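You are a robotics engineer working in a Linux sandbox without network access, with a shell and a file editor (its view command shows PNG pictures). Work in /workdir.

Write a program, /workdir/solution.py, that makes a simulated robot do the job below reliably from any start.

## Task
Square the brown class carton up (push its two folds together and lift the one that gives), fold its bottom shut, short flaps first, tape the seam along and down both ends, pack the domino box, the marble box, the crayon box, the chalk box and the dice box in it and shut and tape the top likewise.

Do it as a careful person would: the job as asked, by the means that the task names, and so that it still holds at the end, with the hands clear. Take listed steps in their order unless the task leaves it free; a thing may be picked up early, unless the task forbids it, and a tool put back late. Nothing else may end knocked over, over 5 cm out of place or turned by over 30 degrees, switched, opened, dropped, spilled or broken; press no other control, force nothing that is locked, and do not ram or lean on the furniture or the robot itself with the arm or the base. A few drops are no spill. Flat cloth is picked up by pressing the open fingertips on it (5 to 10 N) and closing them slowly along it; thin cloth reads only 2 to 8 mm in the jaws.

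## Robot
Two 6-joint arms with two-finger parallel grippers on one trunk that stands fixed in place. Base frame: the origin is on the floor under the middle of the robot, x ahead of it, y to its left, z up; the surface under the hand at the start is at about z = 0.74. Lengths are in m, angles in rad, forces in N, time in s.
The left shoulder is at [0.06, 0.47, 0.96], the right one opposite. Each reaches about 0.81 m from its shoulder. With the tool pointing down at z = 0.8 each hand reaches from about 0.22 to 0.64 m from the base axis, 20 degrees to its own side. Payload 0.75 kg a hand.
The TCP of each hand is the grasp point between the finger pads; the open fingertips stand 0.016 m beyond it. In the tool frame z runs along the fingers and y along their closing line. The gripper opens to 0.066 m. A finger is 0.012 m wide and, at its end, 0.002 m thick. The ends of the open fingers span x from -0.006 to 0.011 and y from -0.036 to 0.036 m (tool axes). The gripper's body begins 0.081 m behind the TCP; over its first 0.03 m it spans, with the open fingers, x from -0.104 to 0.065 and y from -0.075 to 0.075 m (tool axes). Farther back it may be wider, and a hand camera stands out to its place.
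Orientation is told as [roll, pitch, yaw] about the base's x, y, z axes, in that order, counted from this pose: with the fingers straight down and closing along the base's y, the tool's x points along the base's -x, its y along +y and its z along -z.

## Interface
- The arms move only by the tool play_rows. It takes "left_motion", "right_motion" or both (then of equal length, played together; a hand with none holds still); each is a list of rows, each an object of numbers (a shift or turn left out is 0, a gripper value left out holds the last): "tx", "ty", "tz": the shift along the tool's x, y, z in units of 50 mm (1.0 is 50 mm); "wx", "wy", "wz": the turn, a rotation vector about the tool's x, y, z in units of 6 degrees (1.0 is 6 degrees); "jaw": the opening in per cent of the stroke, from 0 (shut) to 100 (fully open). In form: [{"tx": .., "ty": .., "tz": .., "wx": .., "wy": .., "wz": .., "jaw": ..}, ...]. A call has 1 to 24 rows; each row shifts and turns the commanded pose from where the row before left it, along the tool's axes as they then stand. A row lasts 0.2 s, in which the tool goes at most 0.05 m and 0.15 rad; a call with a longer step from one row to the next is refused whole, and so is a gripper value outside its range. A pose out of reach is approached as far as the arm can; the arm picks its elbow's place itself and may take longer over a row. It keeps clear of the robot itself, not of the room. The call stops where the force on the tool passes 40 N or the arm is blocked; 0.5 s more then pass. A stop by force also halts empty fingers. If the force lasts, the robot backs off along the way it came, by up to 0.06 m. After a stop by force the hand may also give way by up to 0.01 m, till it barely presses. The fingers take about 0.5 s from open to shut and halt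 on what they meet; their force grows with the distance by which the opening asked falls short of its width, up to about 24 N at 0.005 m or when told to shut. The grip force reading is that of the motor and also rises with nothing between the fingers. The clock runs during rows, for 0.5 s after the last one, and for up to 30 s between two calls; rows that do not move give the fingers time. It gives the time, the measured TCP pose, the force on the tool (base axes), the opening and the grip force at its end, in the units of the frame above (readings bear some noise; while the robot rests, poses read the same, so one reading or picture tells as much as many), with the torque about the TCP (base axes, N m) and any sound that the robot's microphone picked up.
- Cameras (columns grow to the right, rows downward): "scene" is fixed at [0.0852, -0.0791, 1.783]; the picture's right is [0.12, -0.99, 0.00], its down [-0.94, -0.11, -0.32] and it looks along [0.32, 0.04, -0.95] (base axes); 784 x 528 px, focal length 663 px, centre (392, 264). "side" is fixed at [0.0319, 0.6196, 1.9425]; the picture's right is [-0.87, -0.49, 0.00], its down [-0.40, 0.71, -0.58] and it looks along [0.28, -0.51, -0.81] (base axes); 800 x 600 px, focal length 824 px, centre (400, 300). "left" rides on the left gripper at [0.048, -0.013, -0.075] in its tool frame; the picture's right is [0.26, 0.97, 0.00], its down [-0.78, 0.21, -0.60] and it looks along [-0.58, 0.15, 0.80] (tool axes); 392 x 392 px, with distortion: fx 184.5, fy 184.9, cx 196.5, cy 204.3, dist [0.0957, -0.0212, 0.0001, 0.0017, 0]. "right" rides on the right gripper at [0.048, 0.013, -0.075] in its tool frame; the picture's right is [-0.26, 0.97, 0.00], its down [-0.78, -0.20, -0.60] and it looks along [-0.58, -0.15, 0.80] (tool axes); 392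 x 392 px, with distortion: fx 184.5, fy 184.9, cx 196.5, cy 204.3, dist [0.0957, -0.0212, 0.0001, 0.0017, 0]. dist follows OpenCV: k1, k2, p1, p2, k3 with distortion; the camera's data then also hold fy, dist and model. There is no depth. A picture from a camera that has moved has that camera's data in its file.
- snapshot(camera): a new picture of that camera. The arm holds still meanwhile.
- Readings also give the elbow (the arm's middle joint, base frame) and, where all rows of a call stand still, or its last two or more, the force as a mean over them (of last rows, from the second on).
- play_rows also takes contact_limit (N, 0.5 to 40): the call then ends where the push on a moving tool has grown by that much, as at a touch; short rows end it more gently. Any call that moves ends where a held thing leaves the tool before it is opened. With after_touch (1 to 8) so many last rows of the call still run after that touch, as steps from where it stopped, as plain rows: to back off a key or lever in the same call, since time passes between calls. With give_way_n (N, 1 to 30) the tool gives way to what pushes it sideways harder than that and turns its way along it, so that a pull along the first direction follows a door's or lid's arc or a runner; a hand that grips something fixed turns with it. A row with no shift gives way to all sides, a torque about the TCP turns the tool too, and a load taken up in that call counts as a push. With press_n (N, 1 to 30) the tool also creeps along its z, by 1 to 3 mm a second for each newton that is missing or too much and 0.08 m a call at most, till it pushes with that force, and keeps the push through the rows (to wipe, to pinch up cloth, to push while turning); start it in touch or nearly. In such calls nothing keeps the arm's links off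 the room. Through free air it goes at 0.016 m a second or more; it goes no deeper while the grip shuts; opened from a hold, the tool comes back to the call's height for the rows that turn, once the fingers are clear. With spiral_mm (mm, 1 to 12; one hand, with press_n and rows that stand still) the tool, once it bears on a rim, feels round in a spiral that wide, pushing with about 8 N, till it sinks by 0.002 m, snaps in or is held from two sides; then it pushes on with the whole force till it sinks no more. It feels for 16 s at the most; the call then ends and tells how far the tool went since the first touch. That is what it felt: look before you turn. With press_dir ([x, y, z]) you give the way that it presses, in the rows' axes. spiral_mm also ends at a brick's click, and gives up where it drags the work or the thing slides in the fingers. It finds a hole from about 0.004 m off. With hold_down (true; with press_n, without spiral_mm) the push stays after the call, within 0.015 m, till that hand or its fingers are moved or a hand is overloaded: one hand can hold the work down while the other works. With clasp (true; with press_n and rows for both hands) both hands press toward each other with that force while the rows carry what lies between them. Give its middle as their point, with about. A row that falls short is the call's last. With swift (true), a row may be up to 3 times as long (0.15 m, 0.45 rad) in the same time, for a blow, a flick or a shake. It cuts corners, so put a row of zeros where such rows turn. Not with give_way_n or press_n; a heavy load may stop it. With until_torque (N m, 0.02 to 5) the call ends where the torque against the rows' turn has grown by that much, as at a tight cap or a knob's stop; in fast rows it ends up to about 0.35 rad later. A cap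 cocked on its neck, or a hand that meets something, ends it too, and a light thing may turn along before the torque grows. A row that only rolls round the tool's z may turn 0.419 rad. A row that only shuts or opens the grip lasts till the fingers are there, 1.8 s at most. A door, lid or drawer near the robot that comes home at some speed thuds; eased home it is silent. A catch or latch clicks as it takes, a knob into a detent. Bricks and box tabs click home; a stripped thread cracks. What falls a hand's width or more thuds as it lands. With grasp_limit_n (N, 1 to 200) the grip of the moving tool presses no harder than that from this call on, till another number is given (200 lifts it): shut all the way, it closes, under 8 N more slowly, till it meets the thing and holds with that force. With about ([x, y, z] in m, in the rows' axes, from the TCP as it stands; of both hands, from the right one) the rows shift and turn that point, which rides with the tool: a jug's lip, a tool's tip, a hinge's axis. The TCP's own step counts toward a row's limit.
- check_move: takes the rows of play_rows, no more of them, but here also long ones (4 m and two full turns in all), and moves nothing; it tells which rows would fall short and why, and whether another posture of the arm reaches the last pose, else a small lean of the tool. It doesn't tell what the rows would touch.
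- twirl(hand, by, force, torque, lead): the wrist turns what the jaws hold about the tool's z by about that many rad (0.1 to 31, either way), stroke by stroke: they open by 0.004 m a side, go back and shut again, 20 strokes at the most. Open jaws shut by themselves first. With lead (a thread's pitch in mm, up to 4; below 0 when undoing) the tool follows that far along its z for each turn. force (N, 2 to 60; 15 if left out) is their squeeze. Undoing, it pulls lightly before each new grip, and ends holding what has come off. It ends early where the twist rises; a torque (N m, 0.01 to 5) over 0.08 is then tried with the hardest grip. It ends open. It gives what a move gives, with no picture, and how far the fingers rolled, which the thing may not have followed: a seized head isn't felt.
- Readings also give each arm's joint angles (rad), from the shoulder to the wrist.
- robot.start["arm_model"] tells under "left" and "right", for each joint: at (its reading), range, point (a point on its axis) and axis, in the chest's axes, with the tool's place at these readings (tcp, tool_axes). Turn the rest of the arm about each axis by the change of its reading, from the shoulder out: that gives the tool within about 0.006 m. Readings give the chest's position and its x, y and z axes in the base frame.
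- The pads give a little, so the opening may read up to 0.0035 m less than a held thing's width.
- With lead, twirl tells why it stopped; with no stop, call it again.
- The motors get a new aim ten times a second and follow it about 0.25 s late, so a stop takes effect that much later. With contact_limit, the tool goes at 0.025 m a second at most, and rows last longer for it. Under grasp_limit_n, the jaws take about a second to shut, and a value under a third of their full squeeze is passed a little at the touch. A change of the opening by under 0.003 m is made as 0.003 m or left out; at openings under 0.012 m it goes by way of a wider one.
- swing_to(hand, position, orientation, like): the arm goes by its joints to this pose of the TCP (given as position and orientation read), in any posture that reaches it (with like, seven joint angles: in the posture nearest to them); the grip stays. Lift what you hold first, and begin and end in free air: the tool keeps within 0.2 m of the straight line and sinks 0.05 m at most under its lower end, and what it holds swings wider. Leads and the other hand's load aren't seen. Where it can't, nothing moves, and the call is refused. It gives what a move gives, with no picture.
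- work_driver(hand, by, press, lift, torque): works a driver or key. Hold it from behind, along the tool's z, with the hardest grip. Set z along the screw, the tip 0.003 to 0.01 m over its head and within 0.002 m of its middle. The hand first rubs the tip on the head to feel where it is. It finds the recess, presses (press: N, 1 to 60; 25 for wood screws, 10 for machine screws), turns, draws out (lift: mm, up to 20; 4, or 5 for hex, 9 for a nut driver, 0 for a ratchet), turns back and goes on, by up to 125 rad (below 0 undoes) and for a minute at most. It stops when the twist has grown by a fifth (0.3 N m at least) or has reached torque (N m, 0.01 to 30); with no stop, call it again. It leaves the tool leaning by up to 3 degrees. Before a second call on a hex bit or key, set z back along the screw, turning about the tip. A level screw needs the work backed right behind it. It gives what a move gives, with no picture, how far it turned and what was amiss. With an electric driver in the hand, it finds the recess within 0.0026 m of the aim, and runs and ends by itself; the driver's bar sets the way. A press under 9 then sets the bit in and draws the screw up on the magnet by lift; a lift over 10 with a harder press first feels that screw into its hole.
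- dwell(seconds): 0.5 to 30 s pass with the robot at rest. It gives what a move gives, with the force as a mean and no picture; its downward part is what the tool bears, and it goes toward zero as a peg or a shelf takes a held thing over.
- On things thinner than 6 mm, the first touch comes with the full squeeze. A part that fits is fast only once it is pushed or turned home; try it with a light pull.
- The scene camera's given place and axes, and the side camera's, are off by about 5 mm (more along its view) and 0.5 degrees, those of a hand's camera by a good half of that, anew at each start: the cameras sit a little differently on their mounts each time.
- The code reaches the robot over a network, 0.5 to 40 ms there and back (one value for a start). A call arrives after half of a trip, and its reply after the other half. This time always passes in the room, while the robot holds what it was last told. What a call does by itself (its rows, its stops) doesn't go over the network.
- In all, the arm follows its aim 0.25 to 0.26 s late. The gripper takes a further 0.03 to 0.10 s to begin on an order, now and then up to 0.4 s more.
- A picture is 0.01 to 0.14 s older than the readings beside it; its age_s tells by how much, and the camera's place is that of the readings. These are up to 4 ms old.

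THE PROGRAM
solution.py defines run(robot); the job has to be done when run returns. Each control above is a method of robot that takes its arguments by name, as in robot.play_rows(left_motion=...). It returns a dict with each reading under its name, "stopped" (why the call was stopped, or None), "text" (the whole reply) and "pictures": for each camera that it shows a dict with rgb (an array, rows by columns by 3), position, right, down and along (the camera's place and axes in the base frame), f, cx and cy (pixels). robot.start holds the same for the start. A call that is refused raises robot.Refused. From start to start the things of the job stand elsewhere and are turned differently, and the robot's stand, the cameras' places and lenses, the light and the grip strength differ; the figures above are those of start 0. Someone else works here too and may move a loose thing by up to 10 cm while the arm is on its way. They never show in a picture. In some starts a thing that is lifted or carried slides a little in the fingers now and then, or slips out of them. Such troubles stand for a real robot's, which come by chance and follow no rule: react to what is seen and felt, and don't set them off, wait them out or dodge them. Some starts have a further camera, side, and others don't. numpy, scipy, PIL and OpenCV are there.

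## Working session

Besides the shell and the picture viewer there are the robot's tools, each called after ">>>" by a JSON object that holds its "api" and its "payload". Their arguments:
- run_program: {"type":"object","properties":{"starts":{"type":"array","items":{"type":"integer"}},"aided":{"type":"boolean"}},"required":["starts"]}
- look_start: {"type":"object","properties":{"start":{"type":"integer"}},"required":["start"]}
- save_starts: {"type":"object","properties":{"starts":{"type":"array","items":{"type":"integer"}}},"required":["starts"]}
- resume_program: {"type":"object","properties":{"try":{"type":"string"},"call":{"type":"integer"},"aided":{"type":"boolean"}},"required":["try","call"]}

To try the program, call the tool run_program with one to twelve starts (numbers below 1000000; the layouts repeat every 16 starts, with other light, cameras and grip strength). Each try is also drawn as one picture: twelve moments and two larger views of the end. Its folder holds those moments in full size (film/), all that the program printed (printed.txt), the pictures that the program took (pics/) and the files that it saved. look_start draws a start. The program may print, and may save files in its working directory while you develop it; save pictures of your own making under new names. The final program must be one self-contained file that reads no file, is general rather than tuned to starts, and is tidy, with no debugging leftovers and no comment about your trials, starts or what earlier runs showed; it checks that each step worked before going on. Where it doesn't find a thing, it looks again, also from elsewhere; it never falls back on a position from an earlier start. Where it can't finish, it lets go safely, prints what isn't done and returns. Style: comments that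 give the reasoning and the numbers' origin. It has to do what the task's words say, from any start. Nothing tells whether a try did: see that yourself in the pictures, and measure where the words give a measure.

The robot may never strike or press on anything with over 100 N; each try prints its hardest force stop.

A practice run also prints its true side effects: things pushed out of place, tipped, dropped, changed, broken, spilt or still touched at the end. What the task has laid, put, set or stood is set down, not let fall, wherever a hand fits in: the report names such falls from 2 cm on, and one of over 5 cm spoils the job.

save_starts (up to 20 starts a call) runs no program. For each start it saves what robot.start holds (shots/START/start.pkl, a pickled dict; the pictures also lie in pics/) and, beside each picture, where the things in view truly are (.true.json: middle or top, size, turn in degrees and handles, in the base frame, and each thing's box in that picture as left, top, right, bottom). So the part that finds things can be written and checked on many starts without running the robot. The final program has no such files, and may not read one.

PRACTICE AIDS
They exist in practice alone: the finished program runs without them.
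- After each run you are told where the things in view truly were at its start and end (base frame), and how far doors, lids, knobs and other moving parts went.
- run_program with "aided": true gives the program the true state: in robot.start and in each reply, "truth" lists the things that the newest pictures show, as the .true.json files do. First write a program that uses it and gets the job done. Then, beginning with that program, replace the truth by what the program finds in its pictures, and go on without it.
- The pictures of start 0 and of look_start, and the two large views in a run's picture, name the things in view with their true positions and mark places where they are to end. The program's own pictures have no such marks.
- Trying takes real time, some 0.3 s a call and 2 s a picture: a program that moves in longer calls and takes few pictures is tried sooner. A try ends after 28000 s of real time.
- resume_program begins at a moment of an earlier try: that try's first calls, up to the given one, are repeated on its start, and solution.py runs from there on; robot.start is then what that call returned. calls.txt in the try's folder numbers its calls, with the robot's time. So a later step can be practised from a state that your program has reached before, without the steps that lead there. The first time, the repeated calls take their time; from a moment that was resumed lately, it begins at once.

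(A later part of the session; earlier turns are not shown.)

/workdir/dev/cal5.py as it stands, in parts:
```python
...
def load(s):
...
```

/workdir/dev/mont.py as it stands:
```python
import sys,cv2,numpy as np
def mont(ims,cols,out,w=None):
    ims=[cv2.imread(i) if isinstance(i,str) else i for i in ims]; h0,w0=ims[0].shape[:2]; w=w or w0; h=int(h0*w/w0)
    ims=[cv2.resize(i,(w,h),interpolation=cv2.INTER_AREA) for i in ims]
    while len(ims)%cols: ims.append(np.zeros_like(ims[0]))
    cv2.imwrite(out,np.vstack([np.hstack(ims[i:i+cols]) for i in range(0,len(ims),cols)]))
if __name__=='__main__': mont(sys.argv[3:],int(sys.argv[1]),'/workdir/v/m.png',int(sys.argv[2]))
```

```bash
cd /workdir; sed -n 331,820p src/40_job.py
```

```text
    def shear(self, corner):
        """Hold the standing carton at this corner angle for a while."""
        start = self.carton
        goal = roomiest(replace(start, corner=corner).nearby(), lambda goal, floor: least_of(
            (self.room_to_hold(start.toward(goal, part), floor) for part in (1, 0.6)), floor), 'pull the carton square')
        self.note('shear', self.room_to_hold(start), goal, self.room_to_hold(goal))
        self.haul(goal, pieces=3)
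        self.arms.settle(*HANDS, rounds=2, limit=0.025)
        self.check('sheared')
        self.arms.wait(30)
        self.haul(replace(self.carton, corner=90), pieces=3)

    def true_up(self):
        """The creases spring back to a slant, at which the push on the short flaps would flatten the carton. Pulled
        as far past square and kept there, they settle near square. The long flaps are then spread."""
        past = 47
        for attempt in range(5):
            slant = 90 - self.carton.corner
            if abs(slant) < 6 and max(self.carton.flaps[side] for side in SIDES) < -6:
                return
            self.fetch()
            self.take_hold()
            if abs(slant) >= 6:
                # A crease keeps about three quarters of any further bend.
                past = min(past + slant / 0.75, 60) if attempt and slant > 0 else past
                self.shear(90 + (past if slant > 0 else -35))
            self.haul(replace(self.bench(self.carton.rim), flaps=self.carton.flaps), lift=0.012)
            self.spread_and_leave()
        raise Snag('the carton does not stay square')

    # -------------------------------------------------------- shutting
    def fold_short_flaps(self):
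        """Both at once, so that the two pushes cancel and the light carton stays where it is."""
        self.keep_at_bench(0.004)
        arms, carton = self.arms, self.carton

        def poses(angle):
            return {end: end_pusher_pose(carton, end, angle) for end in ENDS}

        self.arrive(poses(min(carton.flaps[end] for end in ENDS) - 15), dict.fromkeys(HANDS, 50))
        # Card keeps more of a sharper bend, but the boxes leave room for only 20 degrees past level.
        for angles in np.array_split(np.linspace(-5, 110 if carton.rim == RIM_ON_BOTTOM else 115, 13), 5):
            arms.track(poses, angles)
            if max(arms.force(hand)[2] for hand in HANDS) > 18:
                raise Snag('a short flap does not give')
        arms.settle(*HANDS, rounds=2)
        self.check('short in')
        arms.wait(30)
        arms.track(poses, (100, 80, 60, 45))
        self.withdraw(*HANDS)
        self.park()
        self.carton = self.eyes.carton(replace(carton, flaps={**carton.flaps, 'left': 68, 'right': 68}))
        if min(self.carton.flaps[end] for end in ENDS) < 45:
            raise Snag('a short flap has not stayed down')

    def crease_far_flap(self):
        """A long flap jams on short flaps that have sprung up, so the right hand holds those down until the far flap
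        is over them. That flap is creased in the left hand's grip, since a push would only shove the carton along."""
        arms, carton = self.arms, self.carton
        self.arrive({'right': span_pose(carton, 0.05)}, {'right': 100}, back=0.03)
        arms.go('right', span_pose(carton, -0.008), step=0.012)
        arms.settle('right', rounds=2)
        self.arrive({'left': folder_pose(carton, carton.flaps['far'])}, {'left': 100})
        self.pinch('left')

        def folder(angle):
            return {'left': folder_pose(carton, angle)}

        arms.track(folder, np.linspace(carton.flaps['far'], 58, 10)[1:], pieces=3, limit=0.025)
        self.check('far in')
        arms.wait(4)
        arms.track(folder, (48, 38), limit=0.025)
        arms.let_go({'left': 70})
        self.withdraw('left', by=0.07)

    def fold_far_flap(self):
        self.keep_at_bench(0.018)
        arms, carton = self.arms, self.carton
        creased = carton.flaps['far'] > 20
        if not creased:
            self.crease_far_flap()
            carton.flaps = {**carton.flaps, 'left': 90, 'right': 90, 'far': 35}

        def pusher(angle):
            return {'left': anchor_pose(carton, angle)}

        self.arrive(pusher(15), {'left': 0}, back=0.02)
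        arms.track(pusher, range(22, 72, 6), pieces=3)
        if not creased:
            arms.yield_up('right')
            arms.shift('right', 0.12 * Z, step=0.02)
        arms.track(pusher, (80, 90), pieces=2, free=Z)
        arms.press('left', 13)
        arms.settle('left', rounds=2, free=Z)
        self.park('right')
        self.see_held('far')

    def see_held(self, side):
        """See where the carton has got to, now that the left hand holds this flap down."""
        before, self.carton = self.carton, self.eyes.carton(replace(self.carton, flaps={**self.carton.flaps, side: 90}))
        moved = np.linalg.norm(self.carton.corners() - before.corners(), axis=1).max()
        if moved > 0.05 or self.arms.missing('left')[2] > 0.015:
            raise Snag('the carton has slid from under the left hand')

    def fold_near_flap(self):
        """The left hand holds the carton down meanwhile, and then takes over both flaps."""
        arms, carton = self.arms, self.carton

        def pusher(angle):
            return {'right': side_pusher_pose(carton, angle)}

        first = min(carton.flaps['near'], 20) - 15
        self.arrive(pusher(first), {'right': 100})
        arms.track(pusher, np.linspace(first, 68, 10)[1:], pieces=4)
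        carton.flaps = {**carton.flaps, 'near': 45}
        arms.track(pusher, (78, 88), pieces=2, free=Z)
        arms.press('right', 7)
        self.unload('left')
        self.straddle()
        self.withdraw('right', by=0.1)
        self.park('right')
        self.see_held('near')

    def shut(self):
        """Fold whatever is not down yet, the short flaps first. The left hand stays on the long flaps."""
        if min(self.carton.flaps[side] for side in SIDES) > 20 and self.seam_taped().sum() > 2:
            self.keep_at_bench(0.012)
            self.straddle()
            return
        if self.carton.flaps['far'] <= 20 and min(self.carton.flaps[end] for end in ENDS) < 45:
            self.true_up()
            self.fold_short_flaps()
        self.fold_far_flap()
        self.fold_near_flap()

    def straddle(self):
        pose = straddle_pose(self.carton)
        self.arrive({'left': shifted(pose, 0.015 * Z)}, {'left': 100}, back=0.02)
        self.arms.go('left', pose, step=0.006)
        self.arms.press('left', 13)
        self.arms.settle('left', rounds=2, free=Z)

    # -------------------------------------------------------- taping
    @staticmethod
    def way_to(gun):
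        """Poses from high above the gun down to its handle. If the gun points straight away from the shoulder, the
        wrist would be stretched out and rolled to its stop: the hand then comes in on a curve and grips a little askew."""
        def path(option):
            skew, side = option
            keys = [shifted(holding(replace(gun, yaw=gun.yaw + side * (skew + swing)).pose()), height * Z)
                    for swing, height in ((35, 0.26), (25, 0.11), (0, 0.04), (0, 0))]
            return [between(a, b, part) for a, b in zip(keys, keys[1:-1]) for part in np.arange(4) / 4] + keys[-2:]

        return path(roomiest(itertools.product((0, 4, 8, 12), (-1, 1)), lambda option, floor: reach('right', path(option)),
                             'take the gun', enough=0.015))

    def take_gun(self):
        arms = self.arms
        arms.travel({'right': self.way_to(self.gun)[0]}, {'right': 90})
        self.find_gun([self.eyes.view('right')])
        path = self.way_to(self.gun)
        arms.travel({'right': path[0]})
        arms.follow({'right': path[1:-2]})
        arms.correct('right')
        arms.go('right', path[-2])
        arms.settle('right')
        gun, seen = self.gun, self.find_gun([self.eyes.view('right')])
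        if np.linalg.norm(seen.handle - gun.handle) > 0.02:
            raise Snag('the gun has been moved')
        path = self.way_to(self.gun)
        arms.go('right', path[-1], step=0.015)
        arms.settle('right', rounds=1)
        arms.grip({'right': 0})
        if not 0.017 < arms.width('right') < 0.028:
            raise Snag('the handle of the gun is not in the fingers')
        self.load = 'right', self.put_gun_back
        arms.follow({'right': path[-2::-1]}, step=0.025)

    def find_gun(self, views=()):
        self.gun = views and self.eyes.gun_in(views, self.gun) or self.eyes.gun()
        # It lands up to 1 cm from where it is put, which must not add up; farther off, someone has given it a new place.
        if not self.gun_home or np.linalg.norm(self.gun.handle - self.gun_home.handle) > 0.035:
            self.gun_home = self.gun
        self.things.update(self.gun.blocks())
        return self.gun

    def put_gun_back(self):
        arms, path = self.arms, self.way_to(self.gun_home)
        arms.travel({'right': path[0]}, step=0.035)
        arms.follow({'right': path[1:-3]})
        arms.correct('right')
        arms.follow({'right': path[-3:-1]})
        arms.settle('right', rounds=3)
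        arms.go('right', shifted(path[-1], -0.004 * Z), step=0.01)
        arms.let_go({'right': 90})
        self.load = None
        arms.follow({'right': path[-2::-1]})

    def tape_half(self):
        """From the middle along the seam and down the right end, while the left hand holds the carton and its flaps."""
        self.shut()
        self.take_gun()
        taper = Taper(self.arms, self.carton)
        taper.draw(-0.02)
        self.note('seam', taper.side, taper.level)
        taper.end(0.004 * self.short_ends)
        taper.fly((0.16, 0.05, 90), (0.1, 0.1, 66))
        self.put_gun_back()
        self.unload('left')
        self.withdraw('left', by=0.08)
        self.park()
        self.carton = self.eyes.carton(self.carton)
        if not self.seam_taped()[6:].all():
            raise Snag('the tape has a gap')
        poses = (end_viewing_pose(self.carton, skew) for skew in (0, -15, -30, -45))
        self.arms.travel({'right': roomiest(poses, lambda pose, floor: reach('right', [pose]), 'look at the end')})
        taped = self.eyes.view('right').taped(self.carton, END, (-0.011, -0.03, -0.048))
        self.park('right')
        self.short_ends = 0 if taped.all() else self.short_ends + 1
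        if self.short_ends:
            raise Snag('the tape does not reach down the end')

    def seam_taped(self):
        """Whether each twelfth of the seam, from left to right, has tape on it."""
        return self.eyes.view().taped(self.carton, TOP, (np.arange(12) - 5.5) * LENGTH / 12)

    def turn_round(self):
        """The gun would twist in the fingers if it pushed on the left end, so the carton is turned half round instead."""
        goal = self.bench(self.carton.rim)
        self.slide(replace(goal, yaw=goal.yaw + 180, flaps=self.carton.flaps), lambda carton: self.room_to_shut(half_turned(carton)) > 0.012)
        self.carton = half_turned(self.carton)

    # -------------------------------------------------------- carrying between the hands
    def plan_clasps(self, path, edge, options):
        """The best holds for the left hand on this edge and the right hand on the opposite one, and the room they leave."""
        def room(clasp):
            ends = [backed(clasp.pose(box, -ROOM), 0.03) for box in (path[0], path[-1])]
            return self.hand_room(clasp.hand, [ends[0]] + [clasp.pose(box, 0) for box in path] + [ends[1]])

        clasps = [roomiest((Clasp(hand, edge * (sign, sign, 1), *option) for option in options), lambda clasp, floor: room(clasp),
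                           'clasp the carton', least=-np.inf) for hand, sign in zip(HANDS, (1, -1))]
        return min(map(room, clasps)), clasps

    def carry(self, path, clasps, give, outcome):
        """Clasp the carton so that each soft arm gives way by `give` (about 2 mm a newton), and take it through these poses."""
        arms = self.arms

        def poses(box, squeeze):
            return {clasp.hand: clasp.pose(box, squeeze) for clasp in clasps}

        def move(box, squeeze, step):
            arms.follow({hand: [pose] for hand, pose in poses(box, squeeze).items()}, step=step)
            for clasp in clasps:
                arms.correct(clasp.hand, free=box[1] @ clasp.out, gain=0.6, limit=0.035)
            lack = give + np.mean([arms.missing(clasp.hand) @ box[1] @ clasp.out for clasp in clasps])
            self.note('   carry', squeeze, lack, *[arms.force(hand) @ box[1] @ clasps[0].out for hand in HANDS], *[arms.missing(hand) for hand in HANDS])
            return lack

        self.arrive(poses(path[0], -ROOM), dict.fromkeys(HANDS, 100), 0.03, 0.005)
        squeeze = -0.008
        while (lack := move(path[0], squeeze, 0.008)) > 0.002:
            squeeze += min(lack, 0.01)
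            if squeeze > give + 0.025:
                raise Snag('the carton is not felt between the hands')
        for count, box in enumerate(path[1:]):
            if count == len(path) // 2:
                self.carton = outcome       # should the rest fail, the search for it sets out from the nearer end
            squeeze = min(squeeze + 0.5 * move(box, squeeze, 0.016), give + 0.025)
        move(path[-1], squeeze - give, 0.008)
        arms.follow({hand: [pose] for hand, pose in poses(path[-1], -ROOM).items()}, step=0.008)
        self.withdraw(*HANDS)
        self.park()
        self.carton = self.eyes.carton(outcome)

    def slide(self, goal, good_enough):
        """Slide the shut carton to the goal, in as few strokes as the left arm's reach allows."""
        holds = list(itertools.product((62, 70, 78), (-1, 1), (20, 0)))

        def strokes():
            rest = goal.yaw - self.carton.yaw
            for count in range(1 + int(abs(rest) / 115), 6):
                for aside, bulge in (0, 0), (0, -0.02), (-0.02, -0.02), (0.02, 0), (-0.03, -0.04):
                    stage = replace(goal, yaw=self.carton.yaw + rest / count, middle=goal.middle + aside * Y * (count > 1))
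                    cartons = [self.carton.toward(stage, part) for part in np.linspace(0, 1, 7)]
                    for carton in cartons[1:-1]:
                        carton.middle = carton.middle + bulge * Y
                    free = self.clearance(np.vstack([carton.footprint() for carton in cartons[1:]])) + 0.005
                    if free > 0:
                        path = [carton.pose() for carton in cartons]
                        room, clasps = self.plan_clasps(path, cartons[3].edge_toward(way(115), 0.012), holds)
                        yield min(room, free), path, clasps, stage

        for _ in range(6):
            if abs(goal.yaw - self.carton.yaw) < 25 and good_enough(self.carton):
                return
            room, path, clasps, stage = roomiest(strokes(), lambda stroke, floor: stroke[0], 'turn the carton', enough=0.01, least=-0.005)
            self.note('stroke', room, *clasps, stage)
            self.carry(path, clasps, 0.007, stage)
        raise Snag('the carton does not turn')

    def turn_over(self):
        """The carton is lifted clear of everything, rolled over about the diagonal between the hands and set down."""
        def plan(start):
            edge = start.edge_toward(Y, -0.02)      # near the open side, which is to be the top
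            diagonal = start.yaw + bearing(edge)
            aloft = Carton(np.array([0.39, -0.08, 0]), start.yaw + near_angle(95 - diagonal, 0), TABLE + 0.3).pose()
            down = replace(start, yaw=2 * diagonal - start.yaw, rim=RIM_ON_BOTTOM, flaps=dict.fromkeys(start.flaps, 0.0))
            landed = down.pose()[0], start.pose()[1] @ turn(level(edge), 180)
            rolls = [(aloft[0], aloft[1] @ turn(level(edge), -roll)) for roll in range(0, 181, 20)]
            raised = shifted(start.pose(), 0.04 * Z)
            path = [start.pose(), shifted(start.pose(), 0.015 * Z), raised, between(raised, rolls[0], 0.5), *rolls]
            path += [between(rolls[-1], shifted(landed, 0.1 * Z), 0.5)] + [shifted(landed, height * Z) for height in (0.07, 0.02, 0, -0.012)]
            return *self.plan_clasps(path, edge, [(35, 1)]), path, replace(down, yaw=near_angle(down.yaw, -45, 180))

        places = replace(self.carton, middle=np.array([0.385, -0.165, 0]), yaw=near_angle(-120, self.carton.yaw, 180)).nearby(0.02, 5)
        goal = roomiest(places, lambda carton, floor: min(plan(carton)[0], self.clearance(carton.footprint())), 'turn the carton over', 0.02)
        self.slide(goal, lambda carton: plan(carton)[0] > 0.008)
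        room, clasps, path, down = plan(self.carton)
        self.note('over', room)
        self.carry(path, clasps, 0.013, down)

    # -------------------------------------------------------- packing
    def floor(self, place):
        """The height of what a box at this place stands on."""
        if self.carton.holds(place):
            return FLOOR
        return TABLE + BOARD[2] * (self.things['board'].distance([level(place) + TABLE * Z]) <= 0)

    def box_in(self, views, name, near=None):
        def where(place):       # the gun is as blue as the chalk box
            return 0.15 < place[0] < 0.85 and abs(place[1]) < 0.8 and min(self.things[part].distance([place]) for part in ('gun', 'reel')) > 0.01

        return self.eyes.box_in(views, name, self.floor, where, near)

    def room_to_grip(self, hand, name, box, grip, floor=-1):
        """The fingers pass between the boxes by a near look, and need less room there than elsewhere."""
        def rooms():
            pose = box_grip(box, *grip)
            yield reach(hand, [backed(pose, 0.06), pose, shifted(pose, 0.05 * Z)]) + 0.005
            hull = np.vstack([hand_points(each, STROKE) for each in (pose, backed(pose, 0.06))])
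            yield min(self.clearance(hull, ['beyond', 'board', name]) + 0.014, self.carton.block().distance(hull) + 0.005)
        return least_of(rooms(), floor)

    def stowing_grip(self, name, box):
        """The right hand's better hold for stowing the box from this place, and the room it has."""
        return max((self.room_to_grip('right', name, box, grip), grip) for grip in ((1, PACKING_PITCH, -1), (-1, PACKING_PITCH, -1)))

    def plan_hand_over(self, name):
        """The left hand's hold on a box, and a place on the table where it can leave the box for the right hand."""
        box, size = self.things[name], BOXES[name]
        grips = ((toward, pitch, camera, tilt) for tilt in (0, 8, -8, 15, -15) for pitch in (25, 15, 35, 45) for camera in (-1, 1) for toward in (1, -1))
        grip = roomiest(grips, lambda grip, floor: self.room_to_grip('left', name, box, grip, floor), f'take the {name} box', enough=0.021)

        def room(spot, floor):
            def rooms():
                yield min(self.clearance(spot.footprint(), [name]), self.carton.block().distance(spot.footprint())) + 0.005
                yield self.room_to_grip('left', name, spot, (1, *grip[1:3]), floor)
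                yield self.stowing_grip(name, spot)[0]
            return least_of(rooms(), floor)

        grid = itertools.product(np.arange(0.25, 0.56, 0.015), np.arange(-0.08, 0.16, 0.015), range(0, 211, 15))
        spots = (Block(np.array([x, y, TABLE + size[2]]), yaw, *size)
                 for x, y, yaw in sorted(grid, key=lambda g: np.hypot(g[0] - 0.32, g[1] - 0.04) + abs(g[2] - 105) / 1500))
        spot = roomiest(spots, room, f'hand the {name} box over', enough=0.021)
        self.note('hand over', name, grip, self.room_to_grip('left', name, box, grip), spot.top, spot.yaw, room(spot, -1))
        return grip, spot

    def take(self, hand, name, grip):
        """Pick a box up; the fingers have 5 mm to spare on either side, so the hand looks from near by first."""
        arms, box = self.arms, self.things[name]
        pose = self.clear_of(hand, box_grip(box, *grip), 0.07)
        arms.travel({hand: self.raised(hand, pose, 0.18 if hand == 'right' else 0.08)}, {hand: 100})
        arms.go(hand, pose)
        arms.settle(hand, rounds=2)
        seen = self.box_in([self.eyes.view(hand)], name, box)
        if seen is None or np.linalg.norm(seen.top - box.top) > 0.025 or abs(near_angle(seen.yaw - box.yaw, 0, 180)) > 15:
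            raise Snag(f'the {name} box is not where it was')
        box = self.things[name] = replace(seen, yaw=near_angle(seen.yaw, box.yaw, 180))
        pose = box_grip(box, *grip)
        arms.go(hand, backed(pose, 0.032), step=0.02)
        arms.settle(hand, tolerance=0.002)
        arms.go(hand, pose, step=0.012)
        arms.settle(hand, rounds=1, tolerance=0.002)
        self.note('at box', arms.missing(hand), arms.force(hand))
        if arms.missing(hand)[2] < -0.009:
            raise Snag(f'a finger has come down on the {name} box')
        arms.grip({hand: 0})
        if abs(arms.width(hand) - box.width + 0.001) > 0.005:
            raise Snag(f'the {name} box is not in the fingers')
        self.load = hand, lambda: self.set_down(hand, box_grip(box, *grip[:3]))
        arms.go(hand, self.raised(hand, pose, ALOFT), step=0.02)

    def set_down(self, hand, pose):
        arms = self.arms
        arms.travel({hand: self.raised(hand, pose, ALOFT + 0.06 * (hand == 'right'))}, step=0.03)
        arms.go(hand, shifted(pose, 0.02 * Z), step=0.025)
        arms.settle(hand, rounds=2)
        arms.go(hand, shifted(pose, -0.003 * Z), step=0.008)
        arms.let_go({hand: 100})
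        self.load = None
        arms.go(hand, self.clear_of(hand, arms.aim[hand], 0.05), step=0.02)
        arms.go(hand, self.raised(hand, arms.aim[hand], 0.16 if hand == 'right' else 0.08))

    def stow(self, name):
        arms, path = self.arms, stowing(self.carton, name)
        arms.go('right', self.raised('right', arms.aim['right'], path[0][0][2] - arms.aim['right'][0][2] + 0.01), step=0.025)
        arms.travel({'right': path[0]}, step=0.03)
        arms.settle('right', rounds=2)
        for pose in path[1:]:
            arms.go('right', pose, step=0.012)
            self.note('stow', arms.missing('right'), arms.force('right'))
            # Friction keeps a sinking arm about 12 mm above its aim, until the bias has made up for that.
            if arms.missing('right')[2] < -0.022:
                raise Snag(f'the {name} box has met something on its way in')
            arms.correct('right', free=Z if arms.force('right')[2] > 4 else None)
        arms.let_go({'right': 100 * min(1, (BOXES[name][1] + 0.011) / STROKE)})
        self.load = None
        arms.follow({'right': [backed(path[-1], 0.03), shifted(path[2], 0.01 * Z), path[1], path[0]]}, step=0.015)

    def pack(self, name):
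        self.true_up()
        self.keep_at_bench(0.008)
        for other in [each for each in BOXES if each in self.things]:
            self.things[other] = self.box_in([self.eyes.view()], other) or self.things[other]
        box = self.things[name]
        if self.carton.holds(box.top):
            del self.things[name]
            return
        if self.stowing_grip(name, box)[0] < 0.018:
            grip, spot = self.plan_hand_over(name)
            self.take('left', name, grip)
            self.things[name] = spot
            self.set_down('left', box_grip(spot, 1, *grip[1:3]))
            self.park('left')
        self.take('right', name, self.stowing_grip(name, self.things[name])[1])
        self.stow(name)
        self.arms.grip({'right': 100})
        seen = self.box_in([self.eyes.view('right')], name, slot(self.carton, name))
        self.note('packed', seen and (seen.top - slot(self.carton, name).top) @ turn(Z, self.carton.yaw))
        if seen is None or not self.carton.holds(seen.top):
            raise Snag(f'the {name} box is not to be seen in the carton')
        del self.things[name]
        self.park()
        self.carton = self.eyes.carton(self.carton)

    # -------------------------------------------------------- the whole of it
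    def come_away(self):
        """Put back what is carried, let go and park. Each move is tried, whatever became of the one before."""
        arms = self.arms
        moves = []
        if self.load and arms.width(self.load[0]) > 0.012:
            carrier, put_back = self.load
            moves += [lambda: arms.go(carrier, self.raised(carrier, arms.pose(carrier), max(0.06, 1.03 - arms.pose(carrier)[0][2])), step=0.02), put_back]
        for hand in reversed(HANDS):       # the right hand pushes, the left one holds
            arms.yield_up(hand)
            if np.linalg.norm(arms.pose(hand)[0] - PARKED[hand][0]) > 0.05:
                opening = arms.width(hand) + (0.045 if 0.0012 < arms.width(hand) < 0.012 else 0.012)       # a flap needs more than a box
                moves += [lambda hand=hand, opening=opening: arms.let_go({hand: 100 * min(1, opening / STROKE)}),
                          lambda hand=hand: arms.go(hand, self.raised(hand, self.clear_of(hand, arms.pose(hand), 0.03), 0.03), step=0.015),
                          lambda hand=hand: arms.go(hand, self.raised(hand, arms.pose(hand), max(0.06, 1.05 - arms.pose(hand)[0][2])))]
        for move in moves + [self.park]:
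            try:
                move()
            except Snag as snag:
                print(f'While coming away: {snag}.')
        self.load = None

    def persist(self, what, step):
        """Every step sets out from what is seen, so that it can be tried again."""
        for tries_left in reversed(range(4)):
            try:
                return step()
            except Snag as snag:
                print(f'Trying to {what}: {snag}.')
                self.note('SNAG', what, snag, trail(snag))
                self.check('snag')
                self.come_away()
                if not tries_left:
                    raise
                if self.carton:
                    self.carton = self.eyes.carton(self.carton)

    def steps(self):
        def sealing(side):
            return [(f'shut the {side} and tape one half of it', self.tape_half), ('turn the carton round', self.turn_round),
                    (f'tape the other half of the {side}', self.tape_half)]

        return [('look round', self.survey), ('square the carton up', self.square), ('stand the carton up', self.stand_up),
                ('pull the carton square', self.true_up), *sealing('bottom'), ('turn the carton over', self.turn_over),
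                *((f'pack the {name} box', partial(self.pack, name)) for name in BOXES), *sealing('top')]
```

```bash
cd /workdir; cat dev/tail.py; cat dev/build.py; cat dev/ed.py; cat dev/off.py; cat dev/exp.py | head -80; cp -r src dev/src_ctx15; ls runs | tail -30; df -h . | tail -1
```

```text
# ================================================================ development only
import os, pickle, time, traceback
np.set_printoptions(precision=3, suppress=True, linewidth=200)
LOG = open('log.txt', 'w', buffering=1)
COUNT = [0]; RAW = open('raw.pkl', 'wb')
def fmt(a):
    if isinstance(a, (float, np.floating)): return '%.3f' % a
    if isinstance(a, Carton): return 'C(%.3f,%.3f y%.1f c%.0f %s)' % (*a.middle[:2], a.yaw, a.corner, ' '.join('%s%.0f' % (k[0].upper(), v) for k, v in a.flaps.items()))
    if isinstance(a, Clasp): return 'K(%s p%d g%d c%d)' % (a.out[:2].round(), a.pitch, a.give, a.camera)
    if isinstance(a, dict): return fmt(tuple(a.values()))
    if isinstance(a, Blank): return 'B(%.3f,%.3f y%.1f c%.0f)' % (*a.middle[:2], a.yaw, a.corner)
    if isinstance(a, tuple): return '(' + ' '.join(map(fmt, a)) + ')'
    return str(a)
def note(*a): print(COUNT[0], *map(fmt, a), file=LOG)
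_call = Arms.call
def call(self, name, **k):
    try: reply = _call(self, name, **k)
    finally: COUNT[0] += 1
    if name == 'snapshot':
        LASTSHOT[0] = reply; os.makedirs('shots', exist_ok=True); p = reply['pictures'][k['camera']]
        cv2.imwrite('shots/%04d_%s.jpg' % (COUNT[0], k['camera']), p['rgb'][..., ::-1], [cv2.IMWRITE_JPEG_QUALITY, 97])
        pickle.dump(dict(picture={a: b for a, b in p.items() if a != 'rgb'}, truth=reply.get('truth'), joints={h: self.joints(h) for h in HANDS}, offsets=self.offsets), open('shots/%04d.pkl' % COUNT[0], 'wb'))
    for l in reply['text'].split('\n'):
        if not l.startswith(('left_', 'right_', 'chest', 'time_s', 'taken', 'left joints allow', 'right joints allow', 'stops so far')) and l: note('  !!', l[:200])
    return reply
Arms.call = call
_follow = Arms.follow
def follow(self, paths, *a, **k):
    try: _follow(self, paths, *a, **k)
    finally:
        pickle.dump(dict(call=COUNT[0], sent=dict(self.sent), offsets=self.offsets, reply={k: v for k, v in self.reply.items() if k.startswith(('left_', 'right_'))}), RAW); RAW.flush()
        for h in paths:
            p = self.pose(h); note('    ~', h[0], 't=%.1f' % self.reply['time_s'], 'at', p[0], 'miss', ((paths[h][-1][0] - p[0]) * 1000).round().astype(int), 'rot', Rotation.from_matrix(paths[h][-1][1] @ p[1].T).as_rotvec(degrees=True).round().astype(int),
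                 'bias', (self.bias[h][0] * 1000).round().astype(int), 'F', self.force(h).round().astype(int), 'w %.4f' % self.width(h), 'q', self.joints(h).round(1))
Arms.follow = follow
Job.note = staticmethod(note)

class Truth:
    "what the truth lists of the newest pictures say"
    def __init__(s, arms): s.arms = arms; s.all = {}; s.take(arms.reply)
    def take(s, r):
        new = {t['name'].replace('brown class carton ', ''): t for t in r.get('truth') or []}; s.all.update(new); return new
    def look(s, cams=('scene', 'side', 'right', 'left'), tag=None):
        T = {}; pics = {}
        for c in cams:
            if c != cams[0] and len(cams) > 1 and (tag in ('blank', 'goods') or sum('flap' in k for k in T) >= 5 and any('wall' in k for k in T)): break
            try: r = s.arms.call('snapshot', camera=c)
            except Snag: continue
            T.update(s.take(r)); pics[c] = r['pictures'][c]
        if False:
            os.makedirs('looks', exist_ok=True)
            pickle.dump(dict(truth=T, pictures={k: {a: b for a, b in p.items() if a != 'rgb'} for k, p in pics.items()}, call=COUNT[0], tag=tag,
                             poses={h: s.arms.pose(h) for h in HANDS}, widths={h: s.arms.width(h) for h in HANDS}), open('looks/%d.pkl' % COUNT[0], 'wb'))
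        return T
    @staticmethod
    def walls(T):
        "centre of each wall and the carton's own axes u (left->right wall) and a (to the top flaps)"
        W = {}; u = a = d = None
        for w in ('front', 'back', 'left', 'right'):
            for e, sg in (('bottom', 1), ('top', -1)):
                t = T.get(f'{w} {e} flap')
                if t:
                    ax = np.array(t['axis'])
                    if w == 'front': u = -sg * ax
                    if w == 'back': u = sg * ax
                    if w == 'left': d = sg * ax
                    if w == 'right': d = -sg * ax
            t = T.get(w + ' wall')
            if t: a = -np.array(t['axis'])
        if a is None and u is not None and d is not None: a = unit(np.cross(d, u))
        if a is None: return None
        for w in ('front', 'back', 'left', 'right'):
            for e, sg in (('bottom', 1), ('top', -1)):
                t = T.get(f'{w} {e} flap')
                if t: W[w] = np.array(t['pivot']) + sg * a * (0.0505 if w in ('front', 'back') else 0.047)
            t = T.get(w + ' wall')
            if t: W[w] = np.array(t['centre'])
        th = [t['now'] if w != 'back' else 180 - t['now'] for w in ('left', 'right', 'back') for t in [T.get(w + ' wall')] if t]
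        th = np.mean(th) if th else np.degrees(np.arccos(np.clip(unit(u) @ unit(d), -1, 1)))
        if 'left' in W and 'right' in W: u = W['right'] - W['left']
        if u is None: u = turn(a, th) @ d
        u = unit(u); d = turn(a, -th) @ u
        off = dict(front=-WIDTH / 2 * d, back=WIDTH / 2 * d, left=-LENGTH / 2 * u, right=LENGTH / 2 * u)
        return np.mean([W[w] - off[w] for w in W], axis=0), u, d, a, th
    def state(s, T, guess=None):
        got = s.walls(T)
        if got is None:
            t, i = T.get('brown class carton'), T.get('inside')
            if not t and not i: return None
            u = way((t or i)['yaw']); th = getattr(guess, 'corner', 90.0)
            if (t['tilt'] < 45) if t else isinstance(guess, Blank):
                return Blank(level(t['centre'] if t else np.array(i['top']) + 0.0445 * np.cross(Z, u)), bearing(u), th)
            if not t or guess is None: return None
            if u @ way(-45) < 0: u = -u
            d = turn(Z, th) @ u; m = min((level(t['centre']) + k * WIDTH / 2 * d for k in (1, -1)), key=lambda m: np.linalg.norm(m - guess.middle))
            return Carton(m, bearing(u), t['centre'][2] + WALL / 2, th + 0.001, dict.fromkeys(ENDS + SIDES, np.nan))
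        m, u, d, a, th = got
        if abs(a[2]) < 0.7: return Blank(level(m - WIDTH / 2 * d), bearing(u), th)
        e = 'bottom' if a[2] < 0 else 'top'; names = dict(left='left', right='right', near='front', far='back')
        if np.cross(u, d)[2] < 0: d = -d; th = 180 - th; names.update(near='back', far='front')
        if u @ way(-45) < 0: u = -u; names = dict(left='right', right='left', near=names['far'], far=names['near'])
        return Carton(level(m), bearing(u), m[2] + WALL / 2, th, {k: T.get(f'{w} {e} flap', {}).get('now', np.nan) for k, w in names.items()})

def trail(e): return ' < '.join('%s:%d' % (f.name, f.lineno) for f in traceback.extract_tb(e.__traceback__)[::-1] if f.name not in ('follow', 'play', 'go', 'persist'))
def check(self, tag):
    if os.environ.get('DRY') or tag != 'snag': return
    T = TRUTH[0].look(('scene',), tag=tag); a = self.arms
    try: c = TRUTH[0].state(T, self.carton or self.blank)
    except Exception: c = None
    note('==', tag, 't=%.0f' % a.reply['time_s'], c,
         *['%s miss %s F %s w %.4f' % (h[0], (a.missing(h) * 1000).round().astype(int), a.force(h).round().astype(int), a.width(h)) for h in HANDS if np.linalg.norm(a.aim[h][0] - PARKED[h][0]) > 0.02])
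Job.check = check
_fits = Eyes.fits
def fits(self, views, thing, share):
    got = _fits(self, views, thing, share); T = TRUTH[0].take(LASTSHOT[0]) if LASTSHOT[0] else {}
    try: c = TRUTH[0].walls(T) and TRUTH[0].state(T, thing)
    except Exception: c = None
    if c and type(c) is type(thing): note('      truth', c, 'err', ((thing.middle - c.middle)[:2] * 1000).round(), '%.1f' % near_angle(thing.yaw - c.yaw, 0, 180))
    return got
Eyes.fits = fits
LASTSHOT = [None]
TRUTH = [None]

def run(robot):
    job = Job(robot); TRUTH[0] = Truth(job.arms); first = 0
    def state():
        return dict(job={k: (type(v).__name__, v) for k, v in vars(job).items() if k not in ('arms', 'eyes')}, arms={k: v for k, v in vars(job.arms).items() if k not in ('robot', 'reply')},
                    eyes={k: v for k, v in vars(job.eyes).items() if k not in ('arms', 'things', 'latest')}, reply={k: v for k, v in job.arms.reply.items() if k != 'pictures'}, count=COUNT[0], all=TRUTH[0].all)
    class P(pickle.Pickler):
        def persistent_id(s, o): return (type(o).__name__, vars(o)) if type(o).__name__ in ('Block', 'Blank', 'Carton', 'Gun', 'Camera') else None
    class U(pickle.Unpickler):
        def persistent_load(s, p): o = object.__new__(globals()[p[0]]); vars(o).update(p[1]); return o
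    if RESUME:
        first = RESUME[1]; d = U(open('/workdir/runs/%s/state/%d.pkl' % RESUME, 'rb')).load()
        vars(job).update({k: v[1] for k, v in d['job'].items()}); vars(job.arms).update(d['arms']); vars(job.eyes).update(d['eyes']); job.eyes.things = job.things; job.arms.reply = d['reply'] if 'left_position' not in robot.start else robot.start; job.arms.aim.update({h: PARKED[h] for h in HANDS if np.allclose(job.arms.aim[h][0], PARKED[h][0])}); COUNT[0] = d['count']; TRUTH[0].all = d['all']
    os.makedirs('state', exist_ok=True)
    for i, step in list(enumerate([(s, eval('lambda: '+s,dict(globals(),j=job))) for s in STEPS.split(';')] if STEPS else job.steps()))[0 if STEPS else first:LAST]:
        P(open('state/%d.pkl' % i, 'wb')).dump(state()); note('#### step', i, step[0], 't=%.0f' % job.arms.reply['time_s']); t0 = time.process_time()
        try: step[1]() if STEPS else job.persist(*step)
        except Exception as e:
            note('FAILED', repr(e), ' < '.join('%s:%d' % (f.name, f.lineno) for f in traceback.extract_tb(e.__traceback__)[::-1])); print('failed', i, repr(e)); return
    P(open('state/%d.pkl' % (i + 1), 'wb')).dump(state()); note('#### end', i + 1)


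def true_gun(g, guess):
    "axes of the gun from its centre, handle, yaw and tilt"
    e = np.array(g['centre']) - np.array(g['handles'][0])
    def res(v):
        A = Rotation.from_rotvec(v).as_matrix() @ guess
        return np.r_[(A @ (0.0934, 0.017, 0) - e) / 0.0005, (np.degrees(np.arccos(A[2, 2])) - g['tilt']) / 0.3, near_angle(bearing(A[:, 0]) - g['yaw'], 0) / 0.3 * 0.3, v / 0.3]
    s = least_squares(res, np.zeros(3)); A = Rotation.from_rotvec(s.x).as_matrix() @ guess
    return np.array(g['handles'][0]) - A @ GUN_HANDLE, A, np.degrees(guess.T @ s.x).round(1), s.cost

def true_roller(taper):
    T = TRUTH[0].look(['side'], tag=None); g = T.get('blue tape gun')
    if not g or not g.get('handles'): T = TRUTH[0].look(['scene']); g = T.get('blue tape gun')
    if not g or not g.get('handles'): return 'unseen'
    c = TRUTH[0].state(T, taper.carton) or taper.carton; A = turn(Z, c.yaw)
    p, R, off, cost = true_gun(g, held(taper.arms.pose('right'))[1]); R = A.T @ R
    return 'true %s tilt %.0f twist/swivel/rock %s axis %s cost %.1f' % ((p - c.at(0)) @ A, np.degrees(np.arctan2(-R[2, 0], R[0, 0])), off, R[:, 2].round(2), cost)



def in_hand(j, tag, cam='right'):
    "the gun's true pose against the one reckoned from the joints, and its roller on the carton"
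    T = TRUTH[0].look([cam]); g = T.get('blue tape gun')
    if not g or not g.get('handles'): return note('GUN', tag, 'unseen')
    a = j.arms; p0, R0 = held(a.pose('right')); p, R, off, cost = true_gun(g, R0); c = j.carton; A = turn(Z, c.yaw)
    note('GUN', tag, 'twist/swivel/pry', off, 'grip', ((p + R @ GUN_GRIP - p0 - R0 @ GUN_GRIP) @ R0 * 1000).round(), 'true', ((p - c.at(0)) @ A * 1000).round(), 'read', ((p0 - c.at(0)) @ A * 1000).round(),
         'axis', (A.T @ R[:, 2]).round(2), 'F', (a.force('right') @ A).round(1), 'w %.1f' % (1000 * a.width('right')), 'ff %.0f' % a.reply['right_finger_force'], a.sounds)
# build.py [run step] [-l last] : src/*.py + dev/tail.py -> solution.py ; prints the call to resume from
import sys,glob,re
a=sys.argv[1:]; last=None
if '-l' in a: i=a.index('-l'); last=int(a[i+1]); del a[i:i+2]
res=None; steps=None
if '-s' in a: i=a.index('-s'); steps=a[i+1]; del a[i:i+2]
if a:
    run=sorted(glob.glob('/workdir/runs/'+a[0]+'*'))[-1].split('/')[-1]; res=(run,int(a[1]))
    for l in open(f'/workdir/runs/{run}/log.txt'):
        if re.match(r'\d+ #### (step|end) %s\b'%a[1],l): print('resume',run,'call',l.split()[0])
s=''.join(open(f).read() for f in sorted(glob.glob('/workdir/src/*.py')))+open('/workdir/dev/tail.py').read()+(open('/workdir/dev/exp.py').read() if steps else '')+f'\nRESUME={res!r}\nLAST={last!r}\nSTEPS={steps!r}\n'
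open('/workdir/solution.py','w').write(s); compile(s,'solution.py','exec')
import glob
def sub(a,b,n=1):
    "replace in whichever src file holds the text"
    hit=[f for f in glob.glob('/workdir/src/*.py')+['/workdir/dev/tail.py'] if a in open(f).read()]
    assert len(hit)==1,(len(hit),a[:80]); s=open(hit[0]).read(); assert n==0 or s.count(a)==n,(s.count(a),a[:80]); open(hit[0],'w').write(s.replace(a,b))
def swap(start,end,new):
    "replace from the text start up to (not including) the text end"
    hit=[f for f in glob.glob('/workdir/src/*.py')+['/workdir/dev/tail.py'] if start in open(f).read()]
    assert len(hit)==1,(len(hit),start); s=open(hit[0]).read(); assert s.count(start)==1,start; i=s.index(start); j=s.index(end,i+1) if end else len(s); open(hit[0],'w').write(s[:i]+new+s[j:])
import numpy as np, glob, json, itertools, time
np.set_printoptions(precision=3, suppress=True, linewidth=200)
G={'__name__':'sol'}
exec(''.join(open(f).read() for f in sorted(glob.glob('/workdir/src/*.py'))),G); G['note']=lambda *a:None; globals().update({k:v for k,v in G.items() if not k.startswith('__')})
Job.note=staticmethod(lambda *a:None)
LAY=json.load(open('/workdir/dev/layouts.json'))
def job(s):
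    j=object.__new__(Job); L=LAY[str(s)]; j.things=dict(BOUNDS)
    j.things.update({n:Block(np.array([*L[n][:2],0.749+z[2]]),L[n][2],*z) for n,z in BOXES.items()})
    j.things['board']=Block(np.array([*L['board'][:2],0.749]),L['board'][2],*BOARD)
    j.gun=Gun(np.array([*L['gun'][:2],0.769]),L['gun'][2]); j.things.update(j.gun.blocks()); return j

def restore(j, run, call):
    f = open('/workdir/runs/%s/raw.pkl' % run, 'rb')
    while True:
        d = pickle.load(f)
        if d['call'] == call: break
    a = j.arms; a.sent = d['sent']; COUNT[0] = call
    for h in HANDS:
        q = inverse(h, a.sent[h], a.joints(h)); a.aim[h] = forward(h, q + a.offsets[h]); a.bias[h] = np.zeros(3), np.eye(3)
def exp1(j):
    restore(j, '101_start8', 1106); a = j.arms
    for k in range(8):
        a.shift('right', 0.01 * Z, step=0.01); note('q', a.joints('right'), 'cmd', inverse('right', a.aim['right']), a.reply['right_torque'])
    for k in range(2):
        a.shift('right', -0.04 * Z, step=0.02); note('q', a.joints('right'), 'cmd', inverse('right', a.aim['right']))
    a.shift('right', 0.08 * Z, step=0.01); note('q', a.joints('right'), 'cmd', inverse('right', a.aim['right']))
    a.shift('right', -0.08 * Z, step=0.02)
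    a.shift('right', 0.08 * Z, step=0.02); note('q', a.joints('right'), 'cmd', inverse('right', a.aim['right']))
def exp2(j):
    restore(j, '101_start8', 1106); a = j.arms; c = Carton(np.array([0.411, -0.182, 0]), -44.6, RIM_ON_BOTTOM)
    start = a.aim['right']; goal = holding(gun_pose(c, np.array([0.17, 0.011, -0.015]), 105))
    def show(): note('q', a.joints('right'), 'cmd', inverse('right', a.aim['right']))
    for k in range(1, 7):
        a.go('right', between(start, goal, k / 6), step=0.02); show()
    for step in 0.01, 0.014, 0.02, 0.03:
        a.go('right', start, step=0.02); show()
        try: a.go('right', goal, step=step); show()
        except Snag as e: note('SNAG', step, e); show()
def exp3(j):
    restore(j, '101_start8', 1106); a = j.arms; c = Carton(np.array([0.411, -0.182, 0]), -44.6, RIM_ON_BOTTOM)
    def show(): note('q', a.joints('right')[1:3], 'cmd', inverse('right', a.aim['right'])[1:3], 'roller', (held(a.pose('right'))[0] - c.at(0)) @ turn(Z, c.yaw))
    show(); a.shift('right', 0.09 * Z, step=0.02); show()
    start = a.aim['right']; goal = holding(gun_pose(c, np.array([0.17, 0.011, 0.07]), 105))
    for k in range(1, 7):
        a.go('right', between(start, goal, k / 6), step=0.02); show()
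    for step in 0.02, 0.03:
        a.go('right', start, step=0.02); show()
        try: a.go('right', goal, step=step); show()
        except Snag as e: note('SNAG', step, e); show()
096_start3
096_start5
097_start2
098_start0
099_start0
100_start1
100_start10
100_start2
100_start3
100_start4
100_start5
100_start6
100_start7
100_start8
100_start9
101_start8
102_start8
103_start8
104_start8
105_start0
105_start10
105_start11
105_start12
105_start13
105_start14
105_start15
105_start3
105_start4
105_start5
105_start9
/dev/vda        252G  3.8G   78G   5% /
```

```bash
cd /workdir; grep -h '!!' runs/10[05]_start*/log.txt | grep -v heard | sed 's/^[0-9]* *//; s/[0-9.]\+/N/g' | sort | uniq -c | sort -rn | head -20 | cut -c1-230; echo; for s in 11 14 15; do echo == $s; grep -v '~\|!!' runs/105_start$s/log.txt | grep -n 'SNAG\|gun\|FAILED' | tail -8 | cut -c1-220; done; ls runs/105_start15/shots | tail -12;  ls runs/105_start11/shots | tail -12
```

```text
      7 !! stopped in row N (right hand): the arm was blocked; the commanded pose is now the measured one
      6 !! left hand out of reach, approached as far as the arm can: row N (row N: joint N at its end (N is at the shoulder); short by N m and N rad)
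      5 !! right hand out of reach, approached as far as the arm can: row N (row N: the arm would meet the robot's body; short by N m and N rad)
      4 !! stopped in row N (right hand): the force on the tool passed its limit at N N (the readings are from after the stop); the commanded pose is now the measured one
      3 !! stopped in row N (right hand): the held thing left the tool; the commanded pose is now the measured one
      3 !! stopped in row N (right hand): the arm was blocked (hand on something outside); the commanded pose is now the measured one
      3 !! left hand out of reach, approached as far as the arm can: row N (row N: the arm can't take that pose from this posture; short by N m and N rad)
      1 !! stopped in row N (left hand): the held thing left the tool; the commanded pose is now the measured one
      1 !! stopped in row N (left hand): the force on the tool passed its limit at N N (the readings are from after the stop); the commanded pose is now the measured one
      1 !! stopped in row N (left hand): the force on the tool passed its limit at N N (the readings are from after the stop) (hand on the other arm); the commanded pose is now the measured one
      1 !! stopped in row N (left hand): the arm was blocked (hand on something outside); the commanded pose is now the measured one

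== 11
140:483 gun [ 0.381 -0.693 72.   ] 0.250
141:493 gun [ 0.415 -0.539 51.   ] 0.460
142:493 SNAG tape the other half of the bottom the tape gun is not to be seen search:988 < gun:1086 < find_gun:1806 < take_gun:1786 < tape_half:1828
148:515 gun [ 0.316 -0.66  39.   ] 0.475
149:516 gun [ 0.381 -0.694 72.   ] 0.254
150:526 gun [ 0.415 -0.541 51.   ] 0.465
151:526 SNAG tape the other half of the bottom the tape gun is not to be seen search:988 < gun:1086 < find_gun:1806 < take_gun:1786 < tape_half:1828
153:533 FAILED Snag('the tape gun is not to be seen') search:988 < gun:1086 < find_gun:1806 < take_gun:1786 < tape_half:1828 < persist:2098 < run:2257
== 14
81:349 SNAG shut the bottom and tape one half of it the right arm fell short of its pose take_gun:1789 < tape_half:1828
91:407 gun [  0.307  -0.542 -12.   ] 0.627
92:408 gun [  0.305  -0.544 -11.25 ] 0.888
93:410 SNAG shut the bottom and tape one half of it the right arm fell short of its pose take_gun:1789 < tape_half:1828
103:469 gun [  0.306  -0.542 -11.25 ] 0.673
104:470 gun [  0.304  -0.544 -11.25 ] 0.897
105:472 SNAG shut the bottom and tape one half of it the right arm fell short of its pose take_gun:1789 < tape_half:1828
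107:483 FAILED Snag('the right arm fell short of its pose') play:266 < follow:244 < follow:2147 < take_gun:1789 < tape_half:1828 < persist:2098 < run:2257
== 15
151:525 gun [  0.347  -0.476 -10.5  ] 0.879
152:529 gun [  0.35   -0.478 -10.125] 0.927
153:533 SNAG shut the bottom and tape one half of it stopped in row 17 (right hand): the held thing left the tool; the commanded pose is now the measured one take_gun:1803 < tape_half:1828
159:560 gun [  0.275  -0.509 -15.   ] 0.218
160:561 gun [  0.264  -0.508 -21.   ] 0.054
161:571 gun [  0.27   -0.513 -15.   ] 0.477
162:571 SNAG shut the bottom and tape one half of it the tape gun is not to be seen search:988 < gun:1086 < find_gun:1806 < take_gun:1786 < tape_half:1828
164:578 FAILED Snag('the tape gun is not to be seen') search:988 < gun:1086 < find_gun:1806 < take_gun:1786 < tape_half:1828 < persist:2098 < run:2257
0560.pkl
0560_right.jpg
0561.pkl
0561_scene.jpg
0563.pkl
0563_right.jpg
0566.pkl
0566_right.jpg
0569.pkl
0569_right.jpg
0572.pkl
0572_scene.jpg
0515.pkl
0515_right.jpg
0516.pkl
0516_scene.jpg
0518.pkl
0518_right.jpg
0521.pkl
0521_right.jpg
0524.pkl
0524_right.jpg
0527.pkl
0527_scene.jpg
```

```bash
cd /workdir; python3 dev/mont.py 3 520 runs/105_start15/shots/0561_scene.jpg runs/105_start15/shots/0560_right.jpg runs/105_start15/shots/0566_right.jpg runs/105_start11/shots/0516_scene.jpg runs/105_start11/shots/0515_right.jpg runs/105_start11/shots/0521_right.jpg; python3 - <<'E'
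import pickle
for f in 'runs/105_start15/shots/0561.pkl','runs/105_start11/shots/0516.pkl':
    d=pickle.load(open(f,'rb'))
    print([t for t in d['truth'] if 'gun' in t['name']])
E
grep -n "robot's body" -B3 runs/105_start14/log.txt | head -12 | cut -c1-200; cat dev/layouts.json | python3 -c "
import json,sys
L=json.load(sys.stdin)
for k,v in L.items(): print(k,v['gun'])"
```

```text
[]
[]
398-288 gun [  0.304  -0.545 -11.25 ] 0.897
399-289     ~ r t=516.7 at [ 0.335 -0.52   1.015] miss [ 1 -3  4] rot [-1  1  0] bias [0 0 0] F [-1  2 -1] w 0.0590 q [-0.7 -0.4  2.4  0.9  1.2  1.5]
400-290     ~ r t=519.4 at [ 0.349 -0.537  0.816] miss [-7 -3  1] rot [-1  1 -1] bias [0 0 0] F [ 0 -1  2] w 0.0590 q [-0.6  0.2  2.8  2.3  0.7  0.2]
401:291   !! right hand out of reach, approached as far as the arm can: row 1 (row 1: the arm would meet the robot's body; short by 0.017 m and 0.105 rad)
--
404-292 == snag t=520 C(0.397,-0.147 y-46.5 c88 L90 R90 N90 F90) l miss [ -1   0 -11] F [ 0 -2 15] w 0.0660 r miss [0 0 0] F [1 0 2] w 0.0590
405-293     ~ r t=520.9 at [ 0.348 -0.54   0.813] miss [0 0 0] rot [0 0 0] bias [0 0 0] F [0 1 1] w 0.0590 q [-0.5  0.2  2.8  2.4  0.7  0.2]
406-294     ~ r t=521.9 at [ 0.349 -0.54   0.813] miss [0 0 0] rot [0 0 0] bias [0 0 0] F [0 0 1] w 0.0660 q [-0.5  0.2  2.8  2.4  0.7  0.2]
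407:295   !! right hand out of reach, approached as far as the arm can: row 1 (row 1: the arm would meet the robot's body; short by 0.015 m and 0.0 rad)
--
462-346 gun [  0.307  -0.542 -11.625] 0.636
463-347 gun [  0.304  -0.545 -11.25 ] 0.898
0 [0.3629709748889976, -0.5919604715952989, 10]
1 [0.4842856454912222, -0.5860556461104247, 12.903749537307839]
2 [0.4255509676863919, -0.5684878349607779, -39.24246783912333]
3 [0.39368855931022845, -0.4802670869193213, 13.973493421320804]
4 [0.41916468052998623, -0.5107272754743641, 3.954062643398334]
5 [0.394760403133072, -0.6833827657241462, 5.2251226757357525]
6 [0.4463695639255144, -0.5118624165329047, -15.615648184164113]
7 [0.4084366196108413, -0.45626076498159474, -7.895173710211075]
8 [0.4490060052656279, -0.4923211040867334, -5.181697035548167]
9 [0.3495049455710721, -0.6172233638971857, 26]
10 [0.3970391552723761, -0.618443008728909, 3.06068979532297]
11 [0.40611284478896115, -0.47891866619438367, -26.536654938128386]
12 [0.39926170694062757, -0.5628995222976829, -14]
13 [0.46612343436177683, -0.46588148818007136, -8.78991060824607]
14 [0.32168962463125056, -0.5342801789378656, -9.815556684211227]
15 [0.3489365241901674, -0.48355723178886767, -11.332313983188515]
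```

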